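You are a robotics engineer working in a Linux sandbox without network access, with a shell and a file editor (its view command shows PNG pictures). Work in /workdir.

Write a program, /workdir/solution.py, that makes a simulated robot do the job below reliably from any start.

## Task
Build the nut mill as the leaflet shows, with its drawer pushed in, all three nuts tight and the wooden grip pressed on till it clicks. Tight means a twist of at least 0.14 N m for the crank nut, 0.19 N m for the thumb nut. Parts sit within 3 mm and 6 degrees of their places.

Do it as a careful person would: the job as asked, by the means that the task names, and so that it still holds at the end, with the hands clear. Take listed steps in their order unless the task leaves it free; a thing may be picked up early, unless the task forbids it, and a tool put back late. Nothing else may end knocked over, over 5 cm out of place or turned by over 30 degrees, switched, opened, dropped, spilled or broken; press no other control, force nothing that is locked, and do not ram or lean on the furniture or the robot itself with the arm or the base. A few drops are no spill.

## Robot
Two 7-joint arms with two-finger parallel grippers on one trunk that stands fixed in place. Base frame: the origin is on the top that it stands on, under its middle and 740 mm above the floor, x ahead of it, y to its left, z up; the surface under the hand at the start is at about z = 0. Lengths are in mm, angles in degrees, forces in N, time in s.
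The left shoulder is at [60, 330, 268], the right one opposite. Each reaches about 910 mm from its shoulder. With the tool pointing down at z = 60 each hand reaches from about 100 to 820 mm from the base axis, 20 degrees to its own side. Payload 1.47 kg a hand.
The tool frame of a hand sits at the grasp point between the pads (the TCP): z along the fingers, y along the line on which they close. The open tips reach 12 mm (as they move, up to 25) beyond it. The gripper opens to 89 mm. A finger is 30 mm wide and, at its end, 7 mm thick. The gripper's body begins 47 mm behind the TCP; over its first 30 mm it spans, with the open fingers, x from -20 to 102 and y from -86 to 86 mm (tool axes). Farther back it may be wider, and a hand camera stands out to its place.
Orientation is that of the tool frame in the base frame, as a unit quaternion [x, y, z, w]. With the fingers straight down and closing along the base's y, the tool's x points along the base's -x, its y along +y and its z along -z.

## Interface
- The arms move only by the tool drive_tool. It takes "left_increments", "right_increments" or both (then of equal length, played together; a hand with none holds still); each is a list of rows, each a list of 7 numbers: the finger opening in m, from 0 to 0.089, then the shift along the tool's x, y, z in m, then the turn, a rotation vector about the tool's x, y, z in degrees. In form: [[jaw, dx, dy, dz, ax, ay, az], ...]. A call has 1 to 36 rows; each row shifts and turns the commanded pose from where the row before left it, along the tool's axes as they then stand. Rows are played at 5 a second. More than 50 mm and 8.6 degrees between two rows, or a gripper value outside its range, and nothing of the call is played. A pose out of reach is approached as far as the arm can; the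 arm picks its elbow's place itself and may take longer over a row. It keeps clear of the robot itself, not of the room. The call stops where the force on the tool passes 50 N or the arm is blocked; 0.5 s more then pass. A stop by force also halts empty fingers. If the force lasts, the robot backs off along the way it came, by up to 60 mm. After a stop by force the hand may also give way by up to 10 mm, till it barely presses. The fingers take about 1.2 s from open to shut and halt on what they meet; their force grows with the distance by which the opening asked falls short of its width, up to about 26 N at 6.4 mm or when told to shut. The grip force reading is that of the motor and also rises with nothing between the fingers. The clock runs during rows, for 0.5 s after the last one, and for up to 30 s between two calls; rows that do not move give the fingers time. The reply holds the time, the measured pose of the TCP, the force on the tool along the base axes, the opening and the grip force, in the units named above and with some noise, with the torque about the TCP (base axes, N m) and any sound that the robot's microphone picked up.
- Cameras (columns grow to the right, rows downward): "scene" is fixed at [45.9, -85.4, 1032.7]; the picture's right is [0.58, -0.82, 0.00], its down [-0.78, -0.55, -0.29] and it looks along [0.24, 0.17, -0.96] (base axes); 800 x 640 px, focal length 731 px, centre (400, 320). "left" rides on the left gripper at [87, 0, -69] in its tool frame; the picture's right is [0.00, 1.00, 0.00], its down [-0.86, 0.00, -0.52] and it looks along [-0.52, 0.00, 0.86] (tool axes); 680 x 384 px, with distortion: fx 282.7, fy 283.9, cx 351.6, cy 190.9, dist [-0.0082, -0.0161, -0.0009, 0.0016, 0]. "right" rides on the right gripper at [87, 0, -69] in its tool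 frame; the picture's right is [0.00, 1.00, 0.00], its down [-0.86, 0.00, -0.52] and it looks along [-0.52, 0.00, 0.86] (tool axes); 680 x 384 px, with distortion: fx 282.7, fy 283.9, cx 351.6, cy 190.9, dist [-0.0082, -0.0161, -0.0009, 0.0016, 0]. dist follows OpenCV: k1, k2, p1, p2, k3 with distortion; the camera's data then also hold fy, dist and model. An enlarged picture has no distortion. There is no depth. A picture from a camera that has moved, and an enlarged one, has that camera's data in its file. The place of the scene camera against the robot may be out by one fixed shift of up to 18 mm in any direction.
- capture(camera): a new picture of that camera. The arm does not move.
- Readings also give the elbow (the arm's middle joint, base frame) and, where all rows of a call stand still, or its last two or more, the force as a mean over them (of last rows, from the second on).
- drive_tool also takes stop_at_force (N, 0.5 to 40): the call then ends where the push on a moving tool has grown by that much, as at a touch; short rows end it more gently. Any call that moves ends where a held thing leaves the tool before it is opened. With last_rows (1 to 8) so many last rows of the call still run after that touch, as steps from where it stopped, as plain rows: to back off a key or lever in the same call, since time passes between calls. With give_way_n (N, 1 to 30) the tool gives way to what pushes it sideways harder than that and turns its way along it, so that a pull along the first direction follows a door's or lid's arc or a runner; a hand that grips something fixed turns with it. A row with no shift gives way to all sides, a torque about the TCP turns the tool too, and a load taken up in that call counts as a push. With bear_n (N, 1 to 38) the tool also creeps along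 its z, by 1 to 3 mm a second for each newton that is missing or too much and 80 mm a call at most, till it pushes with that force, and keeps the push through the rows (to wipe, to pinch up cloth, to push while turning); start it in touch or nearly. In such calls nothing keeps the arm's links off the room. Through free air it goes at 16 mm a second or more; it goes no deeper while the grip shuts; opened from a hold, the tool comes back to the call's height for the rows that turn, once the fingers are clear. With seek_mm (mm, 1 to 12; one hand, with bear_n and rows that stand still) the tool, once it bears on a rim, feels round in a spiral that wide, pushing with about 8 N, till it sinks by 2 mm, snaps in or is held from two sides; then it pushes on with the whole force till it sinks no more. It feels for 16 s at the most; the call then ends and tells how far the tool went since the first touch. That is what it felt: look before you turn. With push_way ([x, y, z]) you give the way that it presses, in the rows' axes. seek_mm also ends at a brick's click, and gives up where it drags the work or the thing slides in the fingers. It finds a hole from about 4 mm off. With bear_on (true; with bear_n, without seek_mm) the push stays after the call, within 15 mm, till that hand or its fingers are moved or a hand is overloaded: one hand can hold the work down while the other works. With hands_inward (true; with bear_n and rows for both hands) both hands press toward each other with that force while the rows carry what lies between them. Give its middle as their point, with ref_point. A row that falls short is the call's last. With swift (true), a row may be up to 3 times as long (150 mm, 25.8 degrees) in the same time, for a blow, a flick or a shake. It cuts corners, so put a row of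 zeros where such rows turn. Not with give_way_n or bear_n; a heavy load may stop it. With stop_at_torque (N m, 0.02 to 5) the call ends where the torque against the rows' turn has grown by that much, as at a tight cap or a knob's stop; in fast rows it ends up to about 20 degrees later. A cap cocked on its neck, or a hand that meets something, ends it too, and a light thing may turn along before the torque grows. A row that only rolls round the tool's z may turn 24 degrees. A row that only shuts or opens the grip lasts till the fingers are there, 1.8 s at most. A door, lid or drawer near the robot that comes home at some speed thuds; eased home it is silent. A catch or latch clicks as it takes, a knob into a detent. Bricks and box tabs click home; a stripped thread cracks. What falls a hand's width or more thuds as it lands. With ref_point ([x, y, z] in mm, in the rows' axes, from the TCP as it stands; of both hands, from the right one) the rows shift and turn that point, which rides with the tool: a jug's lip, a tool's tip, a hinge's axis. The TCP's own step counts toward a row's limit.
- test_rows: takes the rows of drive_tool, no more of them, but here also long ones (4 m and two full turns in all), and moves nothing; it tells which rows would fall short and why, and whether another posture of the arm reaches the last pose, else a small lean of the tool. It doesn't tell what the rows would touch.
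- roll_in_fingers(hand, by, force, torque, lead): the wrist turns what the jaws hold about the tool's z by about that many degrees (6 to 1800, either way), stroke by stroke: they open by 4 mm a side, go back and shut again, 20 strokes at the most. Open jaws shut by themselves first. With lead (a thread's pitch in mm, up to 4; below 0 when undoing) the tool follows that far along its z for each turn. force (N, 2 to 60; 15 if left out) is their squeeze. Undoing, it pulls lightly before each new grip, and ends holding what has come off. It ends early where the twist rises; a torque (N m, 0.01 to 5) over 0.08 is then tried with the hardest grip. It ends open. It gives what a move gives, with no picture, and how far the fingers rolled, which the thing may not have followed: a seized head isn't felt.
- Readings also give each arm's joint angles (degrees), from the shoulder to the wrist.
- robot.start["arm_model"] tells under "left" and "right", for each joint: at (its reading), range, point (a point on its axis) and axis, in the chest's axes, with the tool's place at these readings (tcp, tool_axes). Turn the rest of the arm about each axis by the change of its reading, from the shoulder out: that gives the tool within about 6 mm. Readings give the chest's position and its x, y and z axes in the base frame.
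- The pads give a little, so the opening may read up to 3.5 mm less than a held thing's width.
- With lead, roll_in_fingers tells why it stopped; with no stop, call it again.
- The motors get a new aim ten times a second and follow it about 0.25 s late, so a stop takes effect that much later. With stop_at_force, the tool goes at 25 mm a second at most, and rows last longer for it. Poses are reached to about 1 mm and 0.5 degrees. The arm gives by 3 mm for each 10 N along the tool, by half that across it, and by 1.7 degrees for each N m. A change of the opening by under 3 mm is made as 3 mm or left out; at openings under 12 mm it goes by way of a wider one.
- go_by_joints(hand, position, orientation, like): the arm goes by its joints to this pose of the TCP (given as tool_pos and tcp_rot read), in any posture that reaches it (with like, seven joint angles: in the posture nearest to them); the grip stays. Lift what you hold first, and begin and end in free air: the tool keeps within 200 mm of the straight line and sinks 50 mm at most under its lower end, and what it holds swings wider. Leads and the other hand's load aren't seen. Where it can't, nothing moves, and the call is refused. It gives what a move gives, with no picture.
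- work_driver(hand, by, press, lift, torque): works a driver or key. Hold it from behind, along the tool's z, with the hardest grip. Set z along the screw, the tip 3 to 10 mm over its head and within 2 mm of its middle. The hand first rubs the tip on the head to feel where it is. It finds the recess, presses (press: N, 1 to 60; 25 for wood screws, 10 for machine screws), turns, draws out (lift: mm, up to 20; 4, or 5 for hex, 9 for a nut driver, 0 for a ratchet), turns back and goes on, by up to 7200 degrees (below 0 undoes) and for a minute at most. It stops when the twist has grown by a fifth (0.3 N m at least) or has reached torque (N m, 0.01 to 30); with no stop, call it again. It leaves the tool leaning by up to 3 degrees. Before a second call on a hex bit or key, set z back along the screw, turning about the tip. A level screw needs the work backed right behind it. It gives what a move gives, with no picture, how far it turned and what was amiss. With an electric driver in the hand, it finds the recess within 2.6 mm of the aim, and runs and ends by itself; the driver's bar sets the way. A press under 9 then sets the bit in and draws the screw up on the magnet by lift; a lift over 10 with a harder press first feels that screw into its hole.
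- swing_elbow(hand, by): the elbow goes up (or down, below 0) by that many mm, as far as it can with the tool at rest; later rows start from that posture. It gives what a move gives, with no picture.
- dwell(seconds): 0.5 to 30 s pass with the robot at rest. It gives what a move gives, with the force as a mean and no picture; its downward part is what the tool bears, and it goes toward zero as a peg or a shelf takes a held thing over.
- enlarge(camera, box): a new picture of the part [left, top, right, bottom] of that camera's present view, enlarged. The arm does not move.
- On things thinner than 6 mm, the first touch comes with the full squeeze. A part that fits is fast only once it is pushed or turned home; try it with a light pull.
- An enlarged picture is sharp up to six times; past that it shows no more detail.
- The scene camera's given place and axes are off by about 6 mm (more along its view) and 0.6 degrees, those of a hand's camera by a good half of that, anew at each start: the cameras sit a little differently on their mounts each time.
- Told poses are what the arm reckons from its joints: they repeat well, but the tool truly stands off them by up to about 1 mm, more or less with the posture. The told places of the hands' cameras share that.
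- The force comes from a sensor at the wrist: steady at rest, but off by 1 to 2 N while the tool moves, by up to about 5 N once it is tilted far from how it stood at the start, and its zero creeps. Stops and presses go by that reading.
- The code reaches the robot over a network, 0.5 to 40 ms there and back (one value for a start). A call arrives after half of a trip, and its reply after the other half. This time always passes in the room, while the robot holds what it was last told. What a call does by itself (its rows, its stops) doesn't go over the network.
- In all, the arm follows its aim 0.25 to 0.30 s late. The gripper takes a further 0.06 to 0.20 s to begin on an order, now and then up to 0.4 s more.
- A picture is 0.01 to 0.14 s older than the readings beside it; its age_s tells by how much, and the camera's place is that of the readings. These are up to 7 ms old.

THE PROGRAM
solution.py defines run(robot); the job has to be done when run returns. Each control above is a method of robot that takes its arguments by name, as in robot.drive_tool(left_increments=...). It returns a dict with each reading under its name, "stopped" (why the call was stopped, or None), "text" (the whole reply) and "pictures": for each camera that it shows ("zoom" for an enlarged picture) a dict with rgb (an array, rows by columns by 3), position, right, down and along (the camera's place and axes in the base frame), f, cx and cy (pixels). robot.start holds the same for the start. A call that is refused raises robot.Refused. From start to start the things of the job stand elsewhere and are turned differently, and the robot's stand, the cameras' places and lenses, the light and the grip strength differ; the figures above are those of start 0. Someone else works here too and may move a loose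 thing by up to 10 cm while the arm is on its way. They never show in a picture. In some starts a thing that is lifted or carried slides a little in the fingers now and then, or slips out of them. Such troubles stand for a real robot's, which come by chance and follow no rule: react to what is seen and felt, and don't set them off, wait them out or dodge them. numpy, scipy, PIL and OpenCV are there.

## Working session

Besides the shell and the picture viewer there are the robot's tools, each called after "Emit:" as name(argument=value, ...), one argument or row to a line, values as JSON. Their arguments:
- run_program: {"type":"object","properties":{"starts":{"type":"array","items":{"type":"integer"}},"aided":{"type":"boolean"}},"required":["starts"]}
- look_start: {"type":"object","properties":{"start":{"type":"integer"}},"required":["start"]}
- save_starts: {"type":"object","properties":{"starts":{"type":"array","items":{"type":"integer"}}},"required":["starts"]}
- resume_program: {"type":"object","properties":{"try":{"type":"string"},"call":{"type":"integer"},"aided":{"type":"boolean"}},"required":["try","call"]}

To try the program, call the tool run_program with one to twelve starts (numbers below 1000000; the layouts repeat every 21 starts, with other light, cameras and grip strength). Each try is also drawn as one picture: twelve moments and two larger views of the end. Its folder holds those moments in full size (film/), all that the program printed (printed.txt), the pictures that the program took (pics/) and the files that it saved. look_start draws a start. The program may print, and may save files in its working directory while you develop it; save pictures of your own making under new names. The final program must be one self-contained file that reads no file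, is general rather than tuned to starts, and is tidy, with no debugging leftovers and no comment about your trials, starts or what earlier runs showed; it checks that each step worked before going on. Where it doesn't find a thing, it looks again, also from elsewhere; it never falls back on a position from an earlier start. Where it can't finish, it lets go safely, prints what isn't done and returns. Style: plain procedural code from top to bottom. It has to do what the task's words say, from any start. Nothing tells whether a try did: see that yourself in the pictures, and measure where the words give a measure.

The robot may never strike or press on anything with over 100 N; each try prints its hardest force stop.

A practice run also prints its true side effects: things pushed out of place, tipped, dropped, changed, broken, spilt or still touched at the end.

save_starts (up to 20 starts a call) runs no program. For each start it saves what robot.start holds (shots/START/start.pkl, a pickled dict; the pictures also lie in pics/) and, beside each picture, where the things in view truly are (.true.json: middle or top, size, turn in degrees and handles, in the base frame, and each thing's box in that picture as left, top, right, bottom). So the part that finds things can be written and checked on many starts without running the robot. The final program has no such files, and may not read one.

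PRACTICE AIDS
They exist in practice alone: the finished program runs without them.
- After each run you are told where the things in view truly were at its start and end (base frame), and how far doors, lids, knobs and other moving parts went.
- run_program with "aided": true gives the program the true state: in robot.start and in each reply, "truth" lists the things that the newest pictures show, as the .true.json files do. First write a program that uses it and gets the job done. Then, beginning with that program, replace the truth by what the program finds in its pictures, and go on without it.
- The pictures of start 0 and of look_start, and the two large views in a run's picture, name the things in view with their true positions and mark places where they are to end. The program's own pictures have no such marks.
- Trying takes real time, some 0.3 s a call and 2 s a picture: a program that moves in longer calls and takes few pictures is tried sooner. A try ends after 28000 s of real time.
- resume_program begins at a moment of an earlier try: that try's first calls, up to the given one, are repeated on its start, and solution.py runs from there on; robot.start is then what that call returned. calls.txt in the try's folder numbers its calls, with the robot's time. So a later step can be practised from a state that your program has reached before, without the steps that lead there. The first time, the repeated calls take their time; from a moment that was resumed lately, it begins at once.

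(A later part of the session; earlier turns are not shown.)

```bash
cd /workdir; ls; ls src dev; wc -l src/*
```

```text
data
dev
pics
runs
shots
solution.py
src
start0
dev:
__pycache__
aid10.py
ba.py
base0.py
cal10.npy
dims.py
exp.py
l0.png
l1.png
lg.sh
m.png
m2.py
meas.py
mont.py
ov.py
ov0.png
ov1.png
ov2.png
ov3.png
ov4.png
rig.py
sv.py
vw.py

src:
00_head.py
10_geometry.py
20_shapes.py
25_parts.py
30_fitting.py
35_colours.py
40_hands.py
45_routes.py
50_looking.py
55_finding.py
60_handling.py
    7 src/00_head.py
   64 src/10_geometry.py
  122 src/20_shapes.py
  109 src/25_parts.py
  143 src/30_fitting.py
   57 src/35_colours.py
   92 src/40_hands.py
  153 src/45_routes.py
  123 src/50_looking.py
  141 src/55_finding.py
  144 src/60_handling.py
 1155 total
```

```bash
cd /workdir; cat src/00_head* src/10_geometry* src/20_shapes* src/25_parts*
```

```text
"""Builds the nut mill."""

import cv2
import numpy as np
from scipy.spatial.transform import Rotation


# ---------------------------------------------------------------------------------------------
# Poses (4 x 4 matrices; mm and degrees)
# ---------------------------------------------------------------------------------------------

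def wrap(angle):
    return (angle + 180) % 360 - 180


def spin(vector):
    """Rotation matrix of a rotation vector."""
    return cv2.Rodrigues(np.radians(np.asarray(vector, float)))[0]


def spin_of(matrix):
    """Rotation vector of a rotation matrix."""
    return Rotation.from_matrix(matrix).as_rotvec(degrees=True)


def pose_at(place=(0, 0, 0), axes=np.eye(3)):
    pose = np.eye(4)
    pose[:3, :3], pose[:3, 3] = axes, place
    return pose


def flat_pose(x, y, z=0, yaw=0):
    return pose_at((x, y, z), spin((0, 0, yaw)))


def turned(vector):
    return pose_at(axes=spin(vector))


def inverse(pose):
    return pose_at(-pose[:3, :3].T @ pose[:3, 3], pose[:3, :3].T)


def shifted(pose, shift):
    """The pose moved along the base's axes."""
    return pose_at(pose[:3, 3] + shift, pose[:3, :3])


def carry(pose, points):
    return np.asarray(points, float) @ pose[:3, :3].T + pose[:3, 3]


def bearing(vector):
    return np.degrees(np.arctan2(vector[1], vector[0]))


def angle_between(a, b):
    return np.degrees(np.arctan2(np.linalg.norm(np.cross(a, b)), np.dot(a, b)))


def shortest_turn(a, b):
    """Rotation vector that takes direction a to direction b."""
    axis = np.cross(a, b)
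    return axis / max(np.linalg.norm(axis), 1e-9) * angle_between(a, b)


def gap_between(a, b):
    """Level distance between the origins of two poses."""
    return np.linalg.norm(a[:2, 3] - b[:2, 3])


# ---------------------------------------------------------------------------------------------
# Shapes: solids that hide things, and edges (point, tangent) that show in pictures
# ---------------------------------------------------------------------------------------------

def rim(radius, z, x=0, y=0):
    a = np.linspace(0, 2 * np.pi, int(np.clip(radius * 4, 24, 90)), endpoint=False)
    c, s, o = np.cos(a), np.sin(a), np.zeros_like(a)
    return np.c_[x + radius * c, y + radius * s, z + o, -s, c, o]


def seam(a, b):
    a, b = np.array(a, float), np.array(b, float)
    length = np.linalg.norm(b - a)
    count = int(np.clip(length / 2, 5, 40))
    points = a + np.outer(np.linspace(0.08, 0.92, count), b - a)
    return np.c_[points, np.tile((b - a) / length, (count, 1))]


def frame(x0, x1, y0, y1, z):
    corners = [(x0, y0, z), (x1, y0, z), (x1, y1, z), (x0, y1, z)]
    return np.vstack([seam(corners[i - 1], corners[i]) for i in range(4)])


def block(x0, x1, y0, y1, z0, z1):
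    return {'low': np.array([x0, y0, z0], float), 'high': np.array([x1, y1, z1], float)}


def lathe(outer, inner=None, x=0, y=0, outline=True):
    """A turned solid; its profiles are (radius, z) from the foot up."""
    outer = np.array(outer, float)
    radius = outer[:, 0].max()
    solid = block(x - radius, x + radius, y - radius, y + radius, outer[0, 1], outer[-1, 1])
    inner = np.array([(-1, 0)] if inner is None else inner, float)
    return dict(solid, outer=outer, inner=inner, axis=np.array([x, y]), outline=outline)


def shape(solids, edges=()):
    return {'solids': solids, 'edges': np.vstack([np.zeros((0, 6)), *edges]),
            'low': np.min([s['low'] for s in solids], 0),
            'high': np.max([s['high'] for s in solids], 0)}


def buried(form, points, skin=0.2):
    """Which points lie deeper than skin inside the shape."""
    inside = np.zeros(len(points), bool)
    near = np.flatnonzero(((points > form['low'] + skin) & (points < form['high'] - skin)).all(1))
    for solid in form['solids']:
        p = points[near]
        hit = near[((p > solid['low'] + skin) & (p < solid['high'] - skin)).all(1)]
        if 'outer' in solid:
            p = points[hit]
            r = np.linalg.norm(p[:, :2] - solid['axis'], axis=1)
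            outer, inner = (np.interp(p[:, 2], solid[k][:, 1], solid[k][:, 0]) for k in ('outer', 'inner'))
            hit = hit[(r < outer - skin) & (r > inner + skin)]
        inside[hit] = True
    return inside


def hidden(points, eye, things, skin=0.2):
    """Which points any of the (shape, pose) pairs hides from the eye."""
    covered = np.zeros(len(points), bool)
    for form, pose in things:
        back = inverse(pose)
        start = carry(back, points)
        way = carry(back, eye) - start
        way[np.abs(way) < 1e-9] = 1e-9
        a, b = (form['low'] + min(skin, 0) - start) / way, (form['high'] - min(skin, 0) - start) / way
        enter, leave = np.minimum(a, b).max(1).clip(0), np.maximum(a, b).min(1).clip(max=1)
        rays = np.flatnonzero((leave > enter) & ~covered)
        steps = enter[rays, None] + (leave - enter)[rays, None] * np.linspace(0.08, 1, 28) ** 2
        probes = start[rays, None] + steps[..., None] * way[rays, None]
        covered[rays] = buried(form, probes.reshape(-1, 3), skin).reshape(steps.shape).any(1)
    return covered


def outlines(form, eye):
    """Edges along which the turned solids curve away from an eye (in the shape's axes)."""
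    edges = []
    for solid in form['solids']:
        if solid.get('outline'):
            across = eye[:2] - solid['axis']
            for (r0, z0), (r1, z1) in zip(solid['outer'], solid['outer'][1:]):
                if z1 - z0 > 2:
                    lean = (r0 + (r1 - r0) / (z1 - z0) * (eye[2] - z0)) / np.linalg.norm(across)
                    for side in (-1, 1) if abs(lean) < 0.95 else ():
                        a = np.radians(bearing(across)) + side * np.arccos(lean)
                        way = np.array([np.cos(a), np.sin(a)])
                        edges.append(seam([*solid['axis'] + r0 * way, z0], [*solid['axis'] + r1 * way, z1]))
    return edges




def distance_to(form, points):
    """How far each point lies outside the shape (below zero: inside); hollows count as filled."""
    nearest = np.full(len(points), np.inf)
    for solid in form['solids']:
        beyond = np.maximum(solid['low'] - points, points - solid['high'])
        if 'outer' in solid:
            radius = np.interp(points[:, 2], solid['outer'][:, 1], solid['outer'][:, 0])
            beyond = np.c_[np.linalg.norm(points[:, :2] - solid['axis'], axis=1) - radius, beyond[:, 2]]
        nearest = np.minimum(nearest, np.linalg.norm(beyond.clip(0), axis=1) + beyond.max(1).clip(max=0))
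    return nearest


def spread(low, high, step):
    return np.linspace(low, high, int(np.ceil((high - low) / step)) + 1)


def surface(form):
    """Points all over the shape's surface."""
    if 'surface' not in form:
        points = []
        for solid in form['solids']:
            if 'outer' in solid:
                for z in spread(solid['low'][2], solid['high'][2], 4):
                    points.append(rim(np.interp(z, *solid['outer'].T[::-1]), z, *solid['axis'])[::2, :3])
            else:
                grid = np.stack(np.meshgrid(*map(spread, solid['low'], solid['high'], (6, 6, 6))), -1).reshape(-1, 3)
                points.append(grid[((grid == solid['low']) | (grid == solid['high'])).any(1)])
        form['surface'] = np.vstack(points)
    return form['surface']
# ---------------------------------------------------------------------------------------------
# The mill's parts. Each has its origin under its middle, with z up as it is built in.
# ---------------------------------------------------------------------------------------------

POST_X = 58
CRANK_THROW = 76


def uprights(x0, x1, y0, y1, z0, z1):
    return np.vstack([seam((x, y, z0), (x, y, z1)) for x in (x0, x1) for y in (y0, y1)])


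def box_edges(x0, x1, y0, y1, z0, z1):
    return np.vstack([frame(x0, x1, y0, y1, z0), frame(x0, x1, y0, y1, z1), uprights(x0, x1, y0, y1, z0, z1)])


def body_shape():
    """The posts stand along x; the drawer's slot opens toward -y."""
    solids = [block(-80, 80, -65.2, 65.2, 0, 6), block(-76, 76, -61, 61, 6, 9), block(-71.8, 71.8, -56.8, 56.8, 52, 63),
              block(-70, -29, -54, 54, 9, 52), block(29, 70, -54, 54, 9, 52), block(-30, 30, 34, 54, 9, 52),
              lathe([(30, 63), (30, 69.6)], [(25.7, 63), (25.7, 69.6)], outline=False)]
    edges = [frame(-80, 80, -65.2, 65.2, 6), frame(-71.8, 71.8, -56.8, 56.8, 63), rim(30, 69.6), rim(25.7, 69.6),
             rim(9.3, 63.5), rim(5.3, 63.5), rim(16.7, 63.5)]
    for x in (-POST_X, POST_X):
        solids.append(lathe([(4, 63), (4, 144.6), (3, 145.8)], x=x))
        edges.append(rim(3, 145.8, x))
    return shape(solids, edges)


def drawer_shape():
    """The knob is at -y."""
    solids = [block(-27.3, 27.3, -33.7, 53.3, 0, 3), block(-27.3, 27.3, -33.7, -29, 0, 37),
              block(-27.3, 27.3, 49.4, 53.3, 0, 37), block(-27.3, -23.5, -33.7, 53.3, 0, 37),
              block(23.5, 27.3, -33.7, 53.3, 0, 37), block(-5.5, 5.5, -53.3, -41, 14.5, 25.5)]
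    knob = [rim(7.8, y)[:, [0, 2, 1, 3, 5, 4]] + [0, 0, 20, 0, 0, 0] for y in (-52, -43.5)]
    knob += [seam((x, -52, 20), (x, -43.5, 20)) for x in (-7.8, 7.8)]
    return shape(solids, [box_edges(-27.3, 27.3, -33.7, 53.3, 0, 37), frame(-23.5, 23.5, -29, 49.4, 37), *knob])


def sleeve_shape(radius, height, bore, chamfer):
    body = lathe([(radius, 0), (radius, height)], [(bore, 0), (bore, height)])
    return shape([body], [rim(r, z) for r in (radius - chamfer, bore + 0.7) for z in (0, height)])


def nut_shape(radius):
    body = lathe([(radius - 0.25, 0), (radius - 0.25, 16), (radius - 2, 18)])
    return shape([body], [rim(radius - 2, 18), rim(radius - 0.25, 16), rim(radius - 0.25, 0), rim(4.5, 0)])


def ring_shape():
    body = lathe([(24, 0), (24, 23), (22.9, 24)], [(15.5, 0), (20.4, 24)])
    return shape([body], [rim(22.9, 24), rim(20.4, 24), rim(24, 23), rim(15.5, 0), rim(24, 0)])


def hopper_shape():
    body = lathe([(26.3, 0), (26.3, 12), (42.3, 52)], [(24.3, 0), (24.3, 12), (40.7, 52)])
    return shape([body], [rim(42.3, 52), rim(40.7, 52), rim(24.3, 0), rim(26.3, 0)])


def shaft_shape():
    """The sides of its square face along x and y."""
    solids = [lathe([(4, 0), (4, 9)]), lathe([(14.5, 9), (6, 31.3)]), lathe([(5, 31.3), (5, 103.6)]),
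              block(-3.3, 3.3, -3.3, 3.3, 103.6, 111), lathe([(3, 111), (3, 122.2), (2, 123.5)])]
    return shape(solids, [rim(14.5, 9), rim(6, 31.3), rim(5, 103.6), rim(2, 123.5),
                          frame(-3.3, 3.3, -3.3, 3.3, 111), uprights(-3.4, 3.4, -3.4, 3.4, 103.6, 111)])


def bar_shape():
    holes = [rim(r, z, x) for r, x in ((4.6, -POST_X), (5.6, 0), (4.6, POST_X)) for z in (0, 9.7)]
    return shape([block(-71, 71, -12, 12, 0, 9.7)], [box_edges(-71, 71, -12, 12, 0, 9.7), *holes])


def crank_shape():
    """The origin is under the square hole; the pin is at +x."""
    solids = [block(-11, 86, -10, 10, 0, 9.5), lathe([(4, 9.5), (4, 31), (3, 32)], x=CRANK_THROW)]
    holes = [frame(-3.8, 3.8, -3.8, 3.8, z) for z in (0, 9.5)]
    return shape(solids, [box_edges(-10.8, 85.8, -9.85, 9.85, 0, 9.5), *holes, rim(3, 32, CRANK_THROW)])


def grip_shape():
    body = lathe([(8, 0), (8.9, 8), (12, 17), (13, 27), (12, 34.3), (8, 40)])
    return shape([body], [rim(8, 0), rim(8, 40), rim(4.5, 0)])


def board_shape():
    """The bar lies along x on the rails; the shaft stands at +y."""
    solids, edges = [block(-90, 90, -62, 62, 0, 7.5)], [box_edges(-90, 90, -62, 62, 0, 7.5)]
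    for x in (-30, 30):
        solids.append(block(x - 5, x + 5, -59.5, 16, 7.5, 18))
        edges.append(frame(x - 4.8, x + 4.8, -59.5, 16, 18))
    return shape(solids, edges)


def leaflet_shape():
    """A tent with its ridge along y and its print toward -x."""
    steps = [block(z / 3 - 90, 90 - z / 3, -209, 209, 0, z) for z in range(20, 270, 40)]
    foot, ridge = np.array([(-91, -210, 0), (-91, 210, 0)]), np.array([(0, -210, 270), (0, 210, 270)])
    form = shape(steps, [seam(*foot), seam(foot[0], ridge[0]), seam(foot[1], ridge[1])])
    form['surface'] = np.array([(x, y, 270 - abs(x) * 270 / 91) for x in spread(-91, 91, 2.6) for y in spread(-210, 210, 8)])
    return form


SHAPES = {
    'body': body_shape(), 'drawer': drawer_shape(), 'ring': ring_shape(), 'shaft': shaft_shape(),
    'hopper': hopper_shape(), 'spacer': sleeve_shape(10, 60, 4.5, 0), 'bar': bar_shape(),
    'thumb nut': nut_shape(13), 'bush': sleeve_shape(12, 10, 5.5, 0.5), 'collar': sleeve_shape(13.8, 15, 5.5, 0.3),
    'crank': crank_shape(), 'crank nut': nut_shape(11), 'grip': grip_shape(), 'board': board_shape(),
    'leaflet': leaflet_shape(), 'arm base': shape([lathe([(65, 0), (65, 10), (48, 12), (48, 150), (62, 200), (62, 300)])]),
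}
```

```bash
cd /workdir; cat src/30_fitting* src/35_colours* src/40_hands*
```

```text
# ---------------------------------------------------------------------------------------------
# Fitting shapes to pictures
# ---------------------------------------------------------------------------------------------

def project(view, points):
    """Pixels and depths of points."""
    q = (np.asarray(points, float) - view['pose'][:3, 3]) @ view['pose'][:3, :3]
    depth = np.maximum(q[..., 2], 1e-3)
    return view['centre'] + view['f'] * q[..., :2] / depth[..., None], depth


def onto_level(view, pixels, z=0):
    """Where the rays of pixels meet the level z."""
    flat = (np.asarray(pixels, float) - view['centre']) / view['f']
    rays = np.concatenate([flat, np.ones_like(flat[..., :1])], -1) @ view['pose'][:3, :3].T
    eye = view['pose'][:3, 3]
    return eye + rays * (z - eye[2]) / np.minimum(rays[..., 2:], -1e-3)


def in_picture(view, pixels, border=2):
    size = np.array(view['rgb'].shape[1::-1])
    return ((pixels >= border) & (pixels <= size - 1 - border)).all(-1)


def sample(image, pixels):
    """Image values at an array (rows by columns by 2) of pixels."""
    grid = np.ascontiguousarray(pixels, np.float32)
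    return cv2.remap(image, grid, None, cv2.INTER_LINEAR, borderMode=cv2.BORDER_REPLICATE)


def cropped(view, points):
    """The part of the view that holds the points."""
    pixels, size = project(view, points)[0], np.array(view['rgb'].shape[1::-1])
    (x0, y0), (x1, y1) = (pixels.min(0) - 12).clip(0, size - 9).astype(int), (pixels.max(0) + 12).clip(9, size).astype(int)
    return dict(view, rgb=view['rgb'][y0:y1, x0:x1], centre=view['centre'] - (x0, y0), slopes={}, colours=None)


def slopes(view, blur):
    """The picture's colour gradient as a tensor (xx, xy, yy), in contrast per edge."""
    blur = 2 ** (round(2 * np.log2(max(blur, 1))) / 2)
    if blur not in view['slopes']:
        tone = cv2.GaussianBlur(np.sqrt(view['rgb'] / view['light'] + 0.01).astype(np.float32), (0, 0), blur)
        tone = 2.5 * tone - 1.5 * tone.mean(2, keepdims=True)
        gx, gy = (cv2.Scharr(tone, -1, *d) * np.float32(2.5 * blur / 32) for d in ((1, 0), (0, 1)))
        view['slopes'][blur] = np.dstack([(gx * gx).mean(2), (gx * gy).mean(2), (gy * gy).mean(2)])
    return view['slopes'][blur]


def edge_strength(view, pixels, normals, blur):
    """Contrast across edges, from 0 to 1; pixels has a row for each normal."""
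    xx, xy, yy = np.moveaxis(sample(slopes(view, blur), pixels), -1, 0)
    nx, ny = normals[:, :1], normals[:, 1:]
    across = (xx * nx * nx + 2 * xy * nx * ny + yy * ny * ny).clip(0)
    return (np.sqrt(across) - 1.5 * np.sqrt((xx + yy - across).clip(0))).clip(0)


def visible_edges(form, pose, view, others=()):
    """The shape's edge points that the view shows, with their pixels, normals and depths."""
    eye = view['pose'][:3, 3]
    edges = np.vstack([form['edges'], *outlines(form, carry(inverse(pose), eye))])
    points = carry(pose, edges[:, :3])
    pixels, depth = project(view, points)
    along = (project(view, points + 0.1 * edges[:, 3:] @ pose[:3, :3].T)[0] - pixels) * depth[:, None] / view['f']
    length = np.linalg.norm(along, axis=1)
    keep = in_picture(view, pixels, 4) & (length > 0.02) & (depth > 20)
    keep[keep] = ~hidden(points[keep], eye, [(form, pose), *others])
    keep[keep] = ~hidden(points[keep], eye, view['screens'], -1.5)
    return points[keep], pixels[keep], along[keep, ::-1] * [1, -1] / length[keep, None], depth[keep]


def edge_misses(form, pose, view, span, others=()):
    """For each edge point: itself, the way in space across it, the picture's offset, a weight, a pixel's size."""
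    points, pixels, normals, depth = visible_edges(form, pose, view, others)
    if len(points) < 3:
        return np.zeros((0, 3)), np.zeros((0, 3)), *np.zeros((3, 0))
    scale = view['f'] / depth
    span = max(span, 2 / np.median(scale))
    steps = np.linspace(-1.5 * span, 1.5 * span, 37)
    probes = pixels[:, None] + steps[:, None] * (normals * scale[:, None])[:, None]
    strength = edge_strength(view, probes, normals, span * np.median(scale) / 8)
    left, mid, right = strength[:, :-2], strength[:, 1:-1], strength[:, 2:]
    worth = ((mid > left) & (mid >= right)) * mid / (mid + 0.06) * np.exp(-(steps[1:-1] / span) ** 2)
    pick = np.arange(len(points)), worth.argmax(1)
    bend = np.minimum(left[pick] - 2 * mid[pick] + right[pick], -1e-9)
    offset = steps[1:-1][pick[1]] + (steps[1] - steps[0]) * ((left[pick] - right[pick]) / (2 * bend)).clip(-1, 1)
    slant = (normals * (pixels - view['centre'])).sum(1) / view['f']
    weight = (worth[pick] > 0) * mid[pick] ** 2 / (mid[pick] ** 2 + 0.03 ** 2)
    return points, np.c_[normals, -slant] @ view['pose'][:3, :3].T, offset, weight, 1 / scale


def fit(form, pose, views, play, spans=(2, 1, 0.6, 0.4, 0.3), others=()):
    """Draws the shape onto the pictures' edges.

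    play tells how far it may shift along and turn about the base's axes (six standard deviations).
    Gives the pose and the share of its edges that the pictures bear out.
    """
    play, moved, match = np.maximum(play, 1e-4), np.zeros(6), 0.0
    for span in spans:
        points, ways, offset, weight, pixel = map(np.concatenate, zip(*(
            edge_misses(form, pose, view, span, others) for view in views)))
        if len(points) < 12:
            return pose, 0.0
        rates = np.c_[ways, np.radians(np.cross(points - pose[:3, 3], ways))]
        step, miss = robust_step(rates, offset, weight, max(span, np.median(pixel)), play, moved)
        moved += step
        pose = pose_at(pose[:3, 3] + step[:3], spin(step[3:]) @ pose[:3, :3])
        match = np.mean(weight * np.exp(-(miss / np.hypot(0.3, 0.7 * pixel)) ** 2))
    return pose, match


def robust_step(rates, offset, weight, span, play, moved):
    """Least squares that discounts stray edges and leans on the play; gives the step and what is left."""
    step = np.zeros(len(play))
    for width in (span, span / 2, span / 3, span / 3):
        trust = weight / (1 + ((offset - rates @ step) / width) ** 2) ** 2 * 300 / len(offset)
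        step = np.linalg.solve(rates.T @ (trust[:, None] * rates) + np.diag(play ** -2.0),
                               rates.T @ (trust * offset) - moved / play ** 2)
    return step, offset - rates @ step


def sweep(form, poses, views, shifts, grain, others=()):
    """The best of the poses, each tried at all the shifts (about grain apart), and its score."""
    best, found = -1.0, poses[0]
    for pose in poses:
        total, count = np.zeros(len(shifts)), 8
        for view in views:
            points, _, normals, depth = visible_edges(form, pose, view, others)
            if len(points) > 8:
                some = slice(None, None, len(points) // 200 + 1)
                pixels = project(view, points[some, None] + shifts)[0]
                strength = edge_strength(view, pixels, normals[some], 0.6 * grain * view['f'] / np.median(depth))
                total += (strength / (strength + 0.06) * in_picture(view, pixels)).sum(0)
                count += len(pixels)
        if total.max() / count > best:
            best, found = total.max() / count, shifted(pose, shifts[total.argmax()])
    return found, best


def level_grid(reach, grain):
    steps = np.arange(-round(reach / grain), round(reach / grain) + 1) * grain
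    return np.array([(x, y, 0) for x in steps for y in steps if np.hypot(x, y) <= reach + grain / 2], float)


# ---------------------------------------------------------------------------------------------
# Colours
# ---------------------------------------------------------------------------------------------

TABLE, PALE, GREEN, RED, WOOD, BRASS, DARK = range(7)
TABLE_RGB = np.array([0.65, 0.82, 0.97])
# Red and blue over green, as logarithms, for all colours but the last.
HUES = np.array([(-0.22, 0.16), (0, 0), (-0.4, -0.17), (0.8, -0.05), (0.3, -0.35), (0.15, -0.8)], np.float32)
COLOUR_OF = {'body': GREEN, 'drawer': WOOD, 'ring': DARK, 'shaft': DARK, 'hopper': BRASS, 'spacer': DARK,
             'bar': GREEN, 'thumb nut': BRASS, 'bush': PALE, 'collar': PALE, 'crank': RED, 'crank nut': DARK,
             'grip': WOOD, 'board': WOOD, 'leaflet': PALE}


def light_in(rgb):
    """What white looks like in a picture, told from the blue table in it."""
    tones = np.log(cv2.blur(rgb, (5, 5))[::4, ::4].reshape(-1, 3) + 1.0)
    tones = tones[tones[:, 1] > 3.4]
    hues = tones - tones[:, 1:2]
    table = hues[:, 2] > np.percentile(hues[:, 2], 88)
    for _ in range(4):
        table = np.linalg.norm(hues - np.median(hues[table], 0), axis=1) < 0.08
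    return (np.exp(np.median(tones[table], 0)) / TABLE_RGB).astype(np.float32)


def colours(view):
    """The colour of each pixel."""
    if view.get('colours') is None:
        red, green, blue = np.moveaxis(np.log(cv2.GaussianBlur(view['rgb'] / view['light'], (0, 0), 0.7) + 0.03), -1, 0)
        nearest = np.argmin([(red - green - u) ** 2 + (blue - green - v) ** 2 for u, v in HUES], 0)
        dark = (green < -0.85) & (nearest <= PALE) | (green < -2.3)
        view['colours'] = np.where(dark, DARK, nearest).astype(np.uint8)
    return view['colours']


def silhouette(view, things, margin=0):
    """The pixels that the (shape, pose) pairs cover, grown by a margin."""
    mask = np.zeros(view['rgb'].shape[:2], np.uint8)
    for form, pose in things:
        for solid in form['solids']:
            if 'outer' in solid:
                points = np.vstack([rim(r + margin, z + dz, *solid['axis'])[::3, :3]
                                    for r, z in solid['outer'] for dz in (-margin, margin)])
                points = carry(pose, points)
            else:
                points = corners(solid, pose, margin)
            pixels, depth = project(view, points)
            if (depth > 5).sum() > 2:
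                cv2.fillConvexPoly(mask, cv2.convexHull(pixels[depth > 5].round().astype(np.int32)), 1)
    return mask > 0


def pick_out(view, image, points, outside):
    """The image's pixels at the points; those that the view misses get the outside value."""
    pixels, depth = project(view, points)
    inside = in_picture(view, pixels, 0) & (depth > 20)
    columns, rows = np.moveaxis(np.where(inside[..., None], pixels + 0.5, 0).astype(int), -1, 0)
    return np.where(inside, image[rows, columns], outside)
# ---------------------------------------------------------------------------------------------
# The hands
# ---------------------------------------------------------------------------------------------

HANDS = ('left', 'right')
WIDEST = 89


def call(work, control, **arguments):
    reply = getattr(work['robot'], control)(**arguments)
    if 'left_tool_pos' in reply:
        work['readings'] = reply
    return reply


def tool_pose(work, hand):
    readings = work['readings']
    return pose_at(readings[hand + '_tool_pos'], Rotation.from_quat(readings[hand + '_tcp_rot']).as_matrix())


def tool_axes(heading, pitch=0):
    """Fingers down, with the camera toward the heading; the pitch leans the wrist away from it."""
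    return spin((0, 0, heading)) @ np.diag([1, -1, -1]) @ spin((0, pitch, 0))


def finger_reach(opening):
    """How far the finger tips stand beyond the grasp point."""
    return np.interp(opening, (0, 30, 45, 60, 76, 89), (25, 24.7, 23.6, 21.5, 17.5, 12))


def finger_blocks(opening):
    tip, pad, bulge = finger_reach(opening), opening / 2, 57 + opening / 3
    solids = []
    for half, thick, z0, z1 in ((15.5, 7.5, tip - 10, tip), (16, 12, tip - 41, tip - 10),
                                (14, 30, tip - 56, tip - 41), (14, bulge - pad, -90, tip - 56)):
        solids += [block(-half, half, pad, pad + thick, z0, z1), block(-half, half, -pad - thick, -pad, z0, z1)]
    return solids


def hand_shape(opening):
    body = [block(-25, 25, -52, 52, -80, -47), block(-38, 38, -52, 52, -150, -80), block(-57, -30, -16, 16, -122, -78)]
    camera = [block(70, 108, -16, 16, -102, -63), block(30, 95, -12, 12, -132, -90)]
    return shape(finger_blocks(opening) + body + camera + [lathe([(46, -295), (46, -150)])])


def between(start, end, step, turn=8):
    """Poses along the straight way to the end, at most step and turn apart."""
    shift, twist = end[:3, 3] - start[:3, 3], spin_of(start[:3, :3].T @ end[:3, :3])
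    count = int(max(np.linalg.norm(shift) / step, np.linalg.norm(twist) / turn)) + 1
    return [pose_at(start[:3, 3] + shift * t, start[:3, :3] @ spin(twist * t)) for t in np.arange(1, count + 1) / count]


def rows_through(work, hand, poses):
    rows, at = [], tool_pose(work, hand)
    for pose in poses:
        change, at = inverse(at) @ pose, pose
        rows.append([work['jaw'][hand] / 1000, *(change[:3, 3] / 1000).tolist(), *spin_of(change[:3, :3]).tolist()])
    return rows


def drive(work, hand, poses, **options):
    """Takes the tool through the poses; tells why it stopped early, if it did."""
    rows = rows_through(work, hand, poses)
    for first in range(0, len(rows), 36):
        reply = call(work, 'drive_tool', **{hand + '_increments': rows[first:first + 36]}, **options)
        if reply['stopped']:
            return reply['stopped']
    return None


def go_straight(work, hand, pose, step=20, **options):
    return drive(work, hand, between(tool_pose(work, hand), pose, step) + [pose], **options)


def settle(work, hand, pose, within=0.25):
    """Corrects what the arm has fallen short of the pose in free air."""
    for _ in range(5):
        miss = inverse(tool_pose(work, hand)) @ pose
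        if np.linalg.norm(miss[:3, 3]) < within and np.linalg.norm(spin_of(miss[:3, :3])) < 1.5 * within:
            break
        go_straight(work, hand, pose)


def set_jaw(work, hand, opening):
    """Opens or shuts the fingers; gives the opening that they reach."""
    work['jaw'][hand] = float(np.clip(opening, 0, WIDEST))
    drive(work, hand, [tool_pose(work, hand)] * 2)
    return work['readings'][hand + '_opening']


def force_on(work, hand):
    return np.array(work['readings'][hand + '_wrist_force'])
```

```bash
cd /workdir; cat src/45_routes* src/50_looking*
```

```text
# ---------------------------------------------------------------------------------------------
# Room to move
# ---------------------------------------------------------------------------------------------

UPPER_ARM, FOREARM, WRIST_OFFSET, HAND_LENGTH = 297.7, 351.2, 76, 247
ROOMY = 25


def arm_terms(work, hand, pose):
    """A tool pose as bearing and distance from the shoulder, height, roll, and lean (two terms)."""
    out = pose[:2, 3] - work['shoulder'][hand][:2]
    axes = spin((0, 0, -bearing(out))) @ pose[:3, :3]
    lean = shortest_turn((0, 0, -1), axes[:, 2])
    return np.array([bearing(out), np.linalg.norm(out), pose[2, 3], bearing(spin(-lean) @ axes[:, 0]), *lean[:2]])


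def arm_pose(work, hand, terms):
    local = pose_at((terms[1], 0, terms[2]), spin((*terms[4:], 0)) @ tool_axes(terms[3]))
    return flat_pose(*work['shoulder'][hand][:2], 0, terms[0]) @ local


def arm_balls(work, hand, pose):
    """Balls (x, y, z, radius) round the arm with its elbow up, or None where it can't take the pose."""
    shoulder, along = work['shoulder'][hand], pose[:3, 2]
    out = np.append(pose[:2, 3] - shoulder[:2], 0)
    out = spin(shortest_turn((0, 0, -1), along)) @ out / np.linalg.norm(out)
    wrist = pose[:3, 3] - HAND_LENGTH * along - WRIST_OFFSET * out
    span = np.linalg.norm(wrist - shoulder)
    if not 142 < span < UPPER_ARM + FOREARM - 12 or np.linalg.norm((wrist - shoulder)[:2]) < 95:
        return None
    way = (wrist - shoulder) / span
    up = np.array([0, 0, 1]) - way[2] * way
    ahead = (span ** 2 + UPPER_ARM ** 2 - FOREARM ** 2) / (2 * span)
    elbow = shoulder + ahead * way + np.sqrt(UPPER_ARM ** 2 - ahead ** 2) * up / np.linalg.norm(up)
    return np.array([[*elbow + (wrist - elbow) * t, 75] for t in np.linspace(0, 1, 5)])


def obstacles(work, leave_out=()):
    """Points (x, y, z, doubt) on everything that stands in the room."""
    points = [work['room']]
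    for name, thing in work['things'].items():
        if name not in leave_out and not thing.get('hand'):
            skin = carry(thing['pose'], surface(SHAPES[thing['kind']]))
            points.append(np.c_[skin, np.full(len(skin), thing['doubt'])])
    return np.vstack(points)


def room_round(form, pose, cloud):
    """How far the shape is from the cloud, up to ROOMY."""
    points = carry(inverse(pose), cloud[:, :3])
    reach = ROOMY + cloud[:, 3:]
    near = ((points > form['low'] - reach) & (points < form['high'] + reach)).all(1)
    return np.min(distance_to(form, points[near]) - cloud[near, 3], initial=ROOMY)


def clearance(work, hand, pose, opening, cloud, load=None):
    """How far hand, arm and load (a shape and its pose in the tool) stay from the cloud and the table."""
    balls = arm_balls(work, hand, pose)
    if balls is None:
        return -np.inf
    form = hand_shape(opening)
    down = -pose[2, :3]
    lowest = max(np.maximum(solid['low'] * down, solid['high'] * down).sum() for solid in form['solids'])
    near = cloud[(np.abs(cloud[:, :3] - carry(pose, (0, 0, -60))) < 290).all(1)]
    high = cloud[cloud[:, 2] > balls[:, 2].min() - 110]
    gaps = [room_round(form, pose, near), 6 * (pose[2, 3] - lowest)]
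    gaps += [np.min(np.linalg.norm(high[:, :3] - ball[:3], axis=1) - ball[3] - high[:, 3], initial=ROOMY) for ball in balls]
    if load:
        gaps.append(room_round(load[0], pose @ load[1], near))
    return min(gaps)


def load_of(work, hand):
    for thing in work['things'].values():
        if thing.get('hand') == hand:
            return SHAPES[thing['kind']], thing['in hand']
    return None


def poses_via(work, hand, stops):
    """Tool poses, a row apart, on the way through a list of arm terms."""
    poses = []
    for a, b in zip(stops, stops[1:]):
        change = np.abs(b - a)
        length = np.linalg.norm([np.radians(change[0]) * max(a[1], b[1]), change[1], change[2]])
        turn = np.hypot(abs(b[0] + b[3] - a[0] - a[3]) + change[0] * np.radians(np.abs([a[4:], b[4:]]).max() * 1.5),
                        np.linalg.norm(change[4:]))
        count = int(np.ceil(max(length / 36, turn / 7.5) - 0.01))
        poses += [arm_pose(work, hand, a + (b - a) * (i + 1) / count) for i in range(count)]
    return poses


def detours(start, goal, side):
    """Ever longer ways from one set of arm terms to another: up, across and down."""
    def raised(terms, height):
        return np.r_[terms[:2], max(terms[2], height), terms[3:]]

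    yield [start, goal]
    for height in (max(start[2], goal[2]), max(start[2], goal[2]) + 40, 230, 280, 330):
        yield [start, raised(start, height), raised(goal, height), goal]
    dice = np.random.default_rng(0)
    for _ in range(150):
        middle = [side * dice.uniform(-45, 25), dice.uniform(270, 450), dice.uniform(170, 350)]
        first, last = (raised(terms, dice.uniform(terms[2], middle[2] + 1) if terms[2] < middle[2] else 0)
                       for terms in (start, goal))
        yield [start, first, np.r_[middle, start[3], 0, 0], np.r_[middle, goal[3], 0, 0], last, goal]


def in_reach(work, hand, poses):
    """Whether the robot can follow the poses without meeting itself or a joint's end."""
    stride = max(2, -(-len(poses) // 34))
    rows = rows_through(work, hand, poses[::-stride][::-1])
    try:
        return 'every row is in reach' in call(work, 'test_rows', **{hand + '_increments': rows})['text']
    except work['robot'].Refused:
        return False


def find_route(work, hand, goal, onward=()):
    """Poses that lead to the goal through free air, or None; the arm must reach the onward poses too."""
    start, cloud, load = tool_pose(work, hand), obstacles(work), load_of(work, hand)
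    opening = work['readings'][hand + '_opening']
    ends = [(pose[:3, 3], clearance(work, hand, pose, opening, cloud, load)) for pose in (start, goal)]

    def free(pose):
        need = min(12, *(max(gap, -3) - 1 + 0.1 * np.linalg.norm(pose[:3, 3] - place) for place, gap in ends))
        return clearance(work, hand, pose, opening, cloud, load) >= need

    refusals = 0
    for stops in detours(arm_terms(work, hand, start), arm_terms(work, hand, goal), np.sign(work['shoulder'][hand][1])):
        poses = poses_via(work, hand, stops) + [goal]
        checks = [pose for a, b in zip([start] + poses, poses) for pose in between(a, b, 18)]
        if all(map(free, checks[3::5])) and all(map(free, checks)):
            if in_reach(work, hand, poses + list(onward)):
                return poses
            refusals += 1
            if refusals == 5:
                break
    return None


def follow(work, hand, route):
    stopped = drive(work, hand, route + route[-1:])
    if stopped or np.linalg.norm(tool_pose(work, hand)[:3, 3] - route[-1][:3, 3]) > 5:
        raise RuntimeError(f'the {hand} hand did not get through: {stopped}')


def travel(work, hand, goal):
    """Takes the hand to the goal if there is a way."""
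    route = find_route(work, hand, goal)
    if route:
        follow(work, hand, route)
    return bool(route)
# ---------------------------------------------------------------------------------------------
# Looking with the hands' cameras
# ---------------------------------------------------------------------------------------------

LEVEL_PLAY = np.array([1, 1, 0, 0, 0, 1.0])


def camera_axes(picture):
    return Rotation.from_matrix(np.array([picture[key] for key in ('right', 'down', 'along')]).T).as_matrix()


def camera_of(work, hand, pose):
    """The hand's camera with the tool at that pose, as a view."""
    picture = work['robot'].start['pictures'][hand]
    return {'pose': pose @ work['mount'][hand] @ work['lens'][hand], 'f': picture['f'], 'rgb': picture['rgb'],
            'centre': np.array([picture['cx'], picture['cy']])}


def look(work, hand, points=None):
    """A picture from the hand's camera, enlarged to the points if there are any."""
    pose = tool_pose(work, hand)
    camera = camera_of(work, hand, pose)
    size = np.array(camera['rgb'].shape[1::-1])
    middle, share = size / 2, 1
    if points is not None:
        pixels = project(camera, points)[0].clip(0, size)
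        middle = (pixels.min(0) + pixels.max(0)) / 2
        share = np.clip(((np.ptp(pixels, axis=0) + 12) / size).max(), 1 / 6, 1)
    corner = np.clip(middle - share * size / 2, 0, size * (1 - share))
    box = [int(value) for value in (*corner, *corner + share * size)]
    picture = call(work, 'enlarge', camera=hand, box=box)['pictures']['zoom']
    stand = pose_at(pose[:3, 3], camera_axes(picture))
    fingers = shape(finger_blocks(work['readings'][hand + '_opening']))
    return {'rgb': picture['rgb'], 'f': picture['f'], 'centre': np.array([picture['cx'], picture['cy']]) - 0.5,
            'hand': hand, 'stand': stand, 'pose': stand @ work['lens'][hand], 'tool': pose, 'slopes': {},
            'light': work['light'][hand], 'screens': [(fingers, pose)]}


def corners(form, pose, margin=0):
    low, high = form['low'] - margin, form['high'] + margin
    return carry(pose, [(x, y, z) for x in (low[0], high[0]) for y in (low[1], high[1]) for z in (low[2], high[2])])


def pose_of(work, name):
    thing = work['things'][name]
    return tool_pose(work, thing['hand']) @ thing['in hand'] if thing.get('hand') else thing['pose']


def neighbours(work, name):
    """The shapes and poses of the things that may hide some of this one."""
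    return [(SHAPES[thing['kind']], pose_of(work, other)) for other, thing in work['things'].items()
            if other != name and gap_between(pose_of(work, other), pose_of(work, name)) < 170]


def find_near(form, pose, views, reach, swing=0, others=(), play=LEVEL_PLAY):
    """Fits a shape that is at most reach and swing (about the vertical) from the pose."""
    poses = [pose_at(pose[:3, 3], spin((0, 0, yaw)) @ pose[:3, :3]) for yaw in spread(-swing, swing, 2.5)]
    grain = max(0.5, reach / 10)
    pose = sweep(form, poses, views, level_grid(reach, grain), grain, others)[0]
    return fit(form, pose, views, play * 2, (2 * grain, 1, 0.6, 0.4, 0.3), others)


def calibrate(work, hand, name, views):
    """Finds how the camera sits on the hand, from views of one thing from several sides."""
    thing, marks, weights = work['things'][name], [], []
    form, others = SHAPES[thing['kind']], neighbours(work, name)
    for view in views:
        pose = find_near(form, thing['pose'], [view], 12, 2.5, others, np.array([2, 2, 2, 0.3, 0.3, 2]))[0]
        points, ways, offset, weight, _ = edge_misses(form, pose, view, 0.4, others)
        sights = points + ways * offset[:, None] - view['pose'][:3, 3]
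        planes = ways - sights * ((ways * sights).sum(1) / (sights * sights).sum(1))[:, None]
        marks.append((view['stand'], carry(inverse(pose), points), planes @ view['pose'][:3, :3]))
        weights.append(weight)

    def guess(x):
        return (work['lens'][hand] @ pose_at(x[:3], spin(x[3:6])),
                pose_at(thing['pose'][:3, 3] + (x[6], x[7], 0), spin((0, 0, x[8])) @ thing['pose'][:3, :3]))

    def misses(x):
        lens, pose = guess(x)
        return np.concatenate([(carry(inverse(stand @ lens) @ pose, points) * planes).sum(1)
                               for stand, points, planes in marks])

    x, play = np.zeros(9), np.array([3, 3, 3, 0.15, 0.15, 0.15, 20, 20, 10])
    for span in (12, 4, 1.5, 0.8):
        rates = np.array([misses(x) - misses(x + 0.01 * way) for way in np.eye(9)]).T / 0.01
        x += robust_step(rates, misses(x), np.concatenate(weights), span, play, x)[0]
    work['lens'][hand], thing['pose'] = guess(x)
    for view in views:
        view['pose'] = view['stand'] @ work['lens'][hand]
    return fit(form, thing['pose'], views, 0.2 * LEVEL_PLAY, (0.4,), others)[1]


def fly_round(work, hand, name):
    """Views of a thing from above, with the camera on different sides and at two heights."""
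    thing, views = work['things'][name], []
    box = corners(SHAPES[thing['kind']], thing['pose'], 8)
    above = np.append(box[:, :2].mean(0), box[:, 2].max())
    out = bearing(above - work['shoulder'][hand])
    rolls = np.array([-140, -70, 0, 70, 140]) * (-1 if arm_terms(work, hand, tool_pose(work, hand))[3] > 0 else 1)
    for roll, place in zip(rolls, ((-40, 0, 50), (0, 40, 110), (-60, -30, 50), (0, -40, 110), (20, 0, 50))):
        for higher in (0, 60, 120):
            pose = pose_at(above + spin((0, 0, out + roll)) @ place + (0, 0, higher), tool_axes(out + roll))
            if clearance(work, hand, pose, work['jaw'][hand], obstacles(work)) > 10 and travel(work, hand, pose):
                views.append(look(work, hand, box))
                break
    return views


def begin(robot):
    """All that the program knows, as it stands at the start."""
    start = robot.start
    work = {'robot': robot, 'readings': start, 'things': {}, 'room': np.zeros((0, 4)),
            'jaw': {}, 'shoulder': {}, 'mount': {}, 'lens': {}, 'light': {}}
    for hand in HANDS:
        tool, picture = tool_pose(work, hand), start['pictures'][hand]
        axes = camera_axes(picture)
        work['jaw'][hand] = min(WIDEST, start[hand + '_opening'])
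        work['shoulder'][hand] = np.add(start['chest position'], start['arm_model'][hand]['point'][0])
        work['mount'][hand] = pose_at(axes=tool[:3, :3].T @ axes)
        work['lens'][hand] = pose_at(axes.T @ (picture['position'] - tool[:3, 3]))
        work['light'][hand] = np.float32(130)
    return work
```

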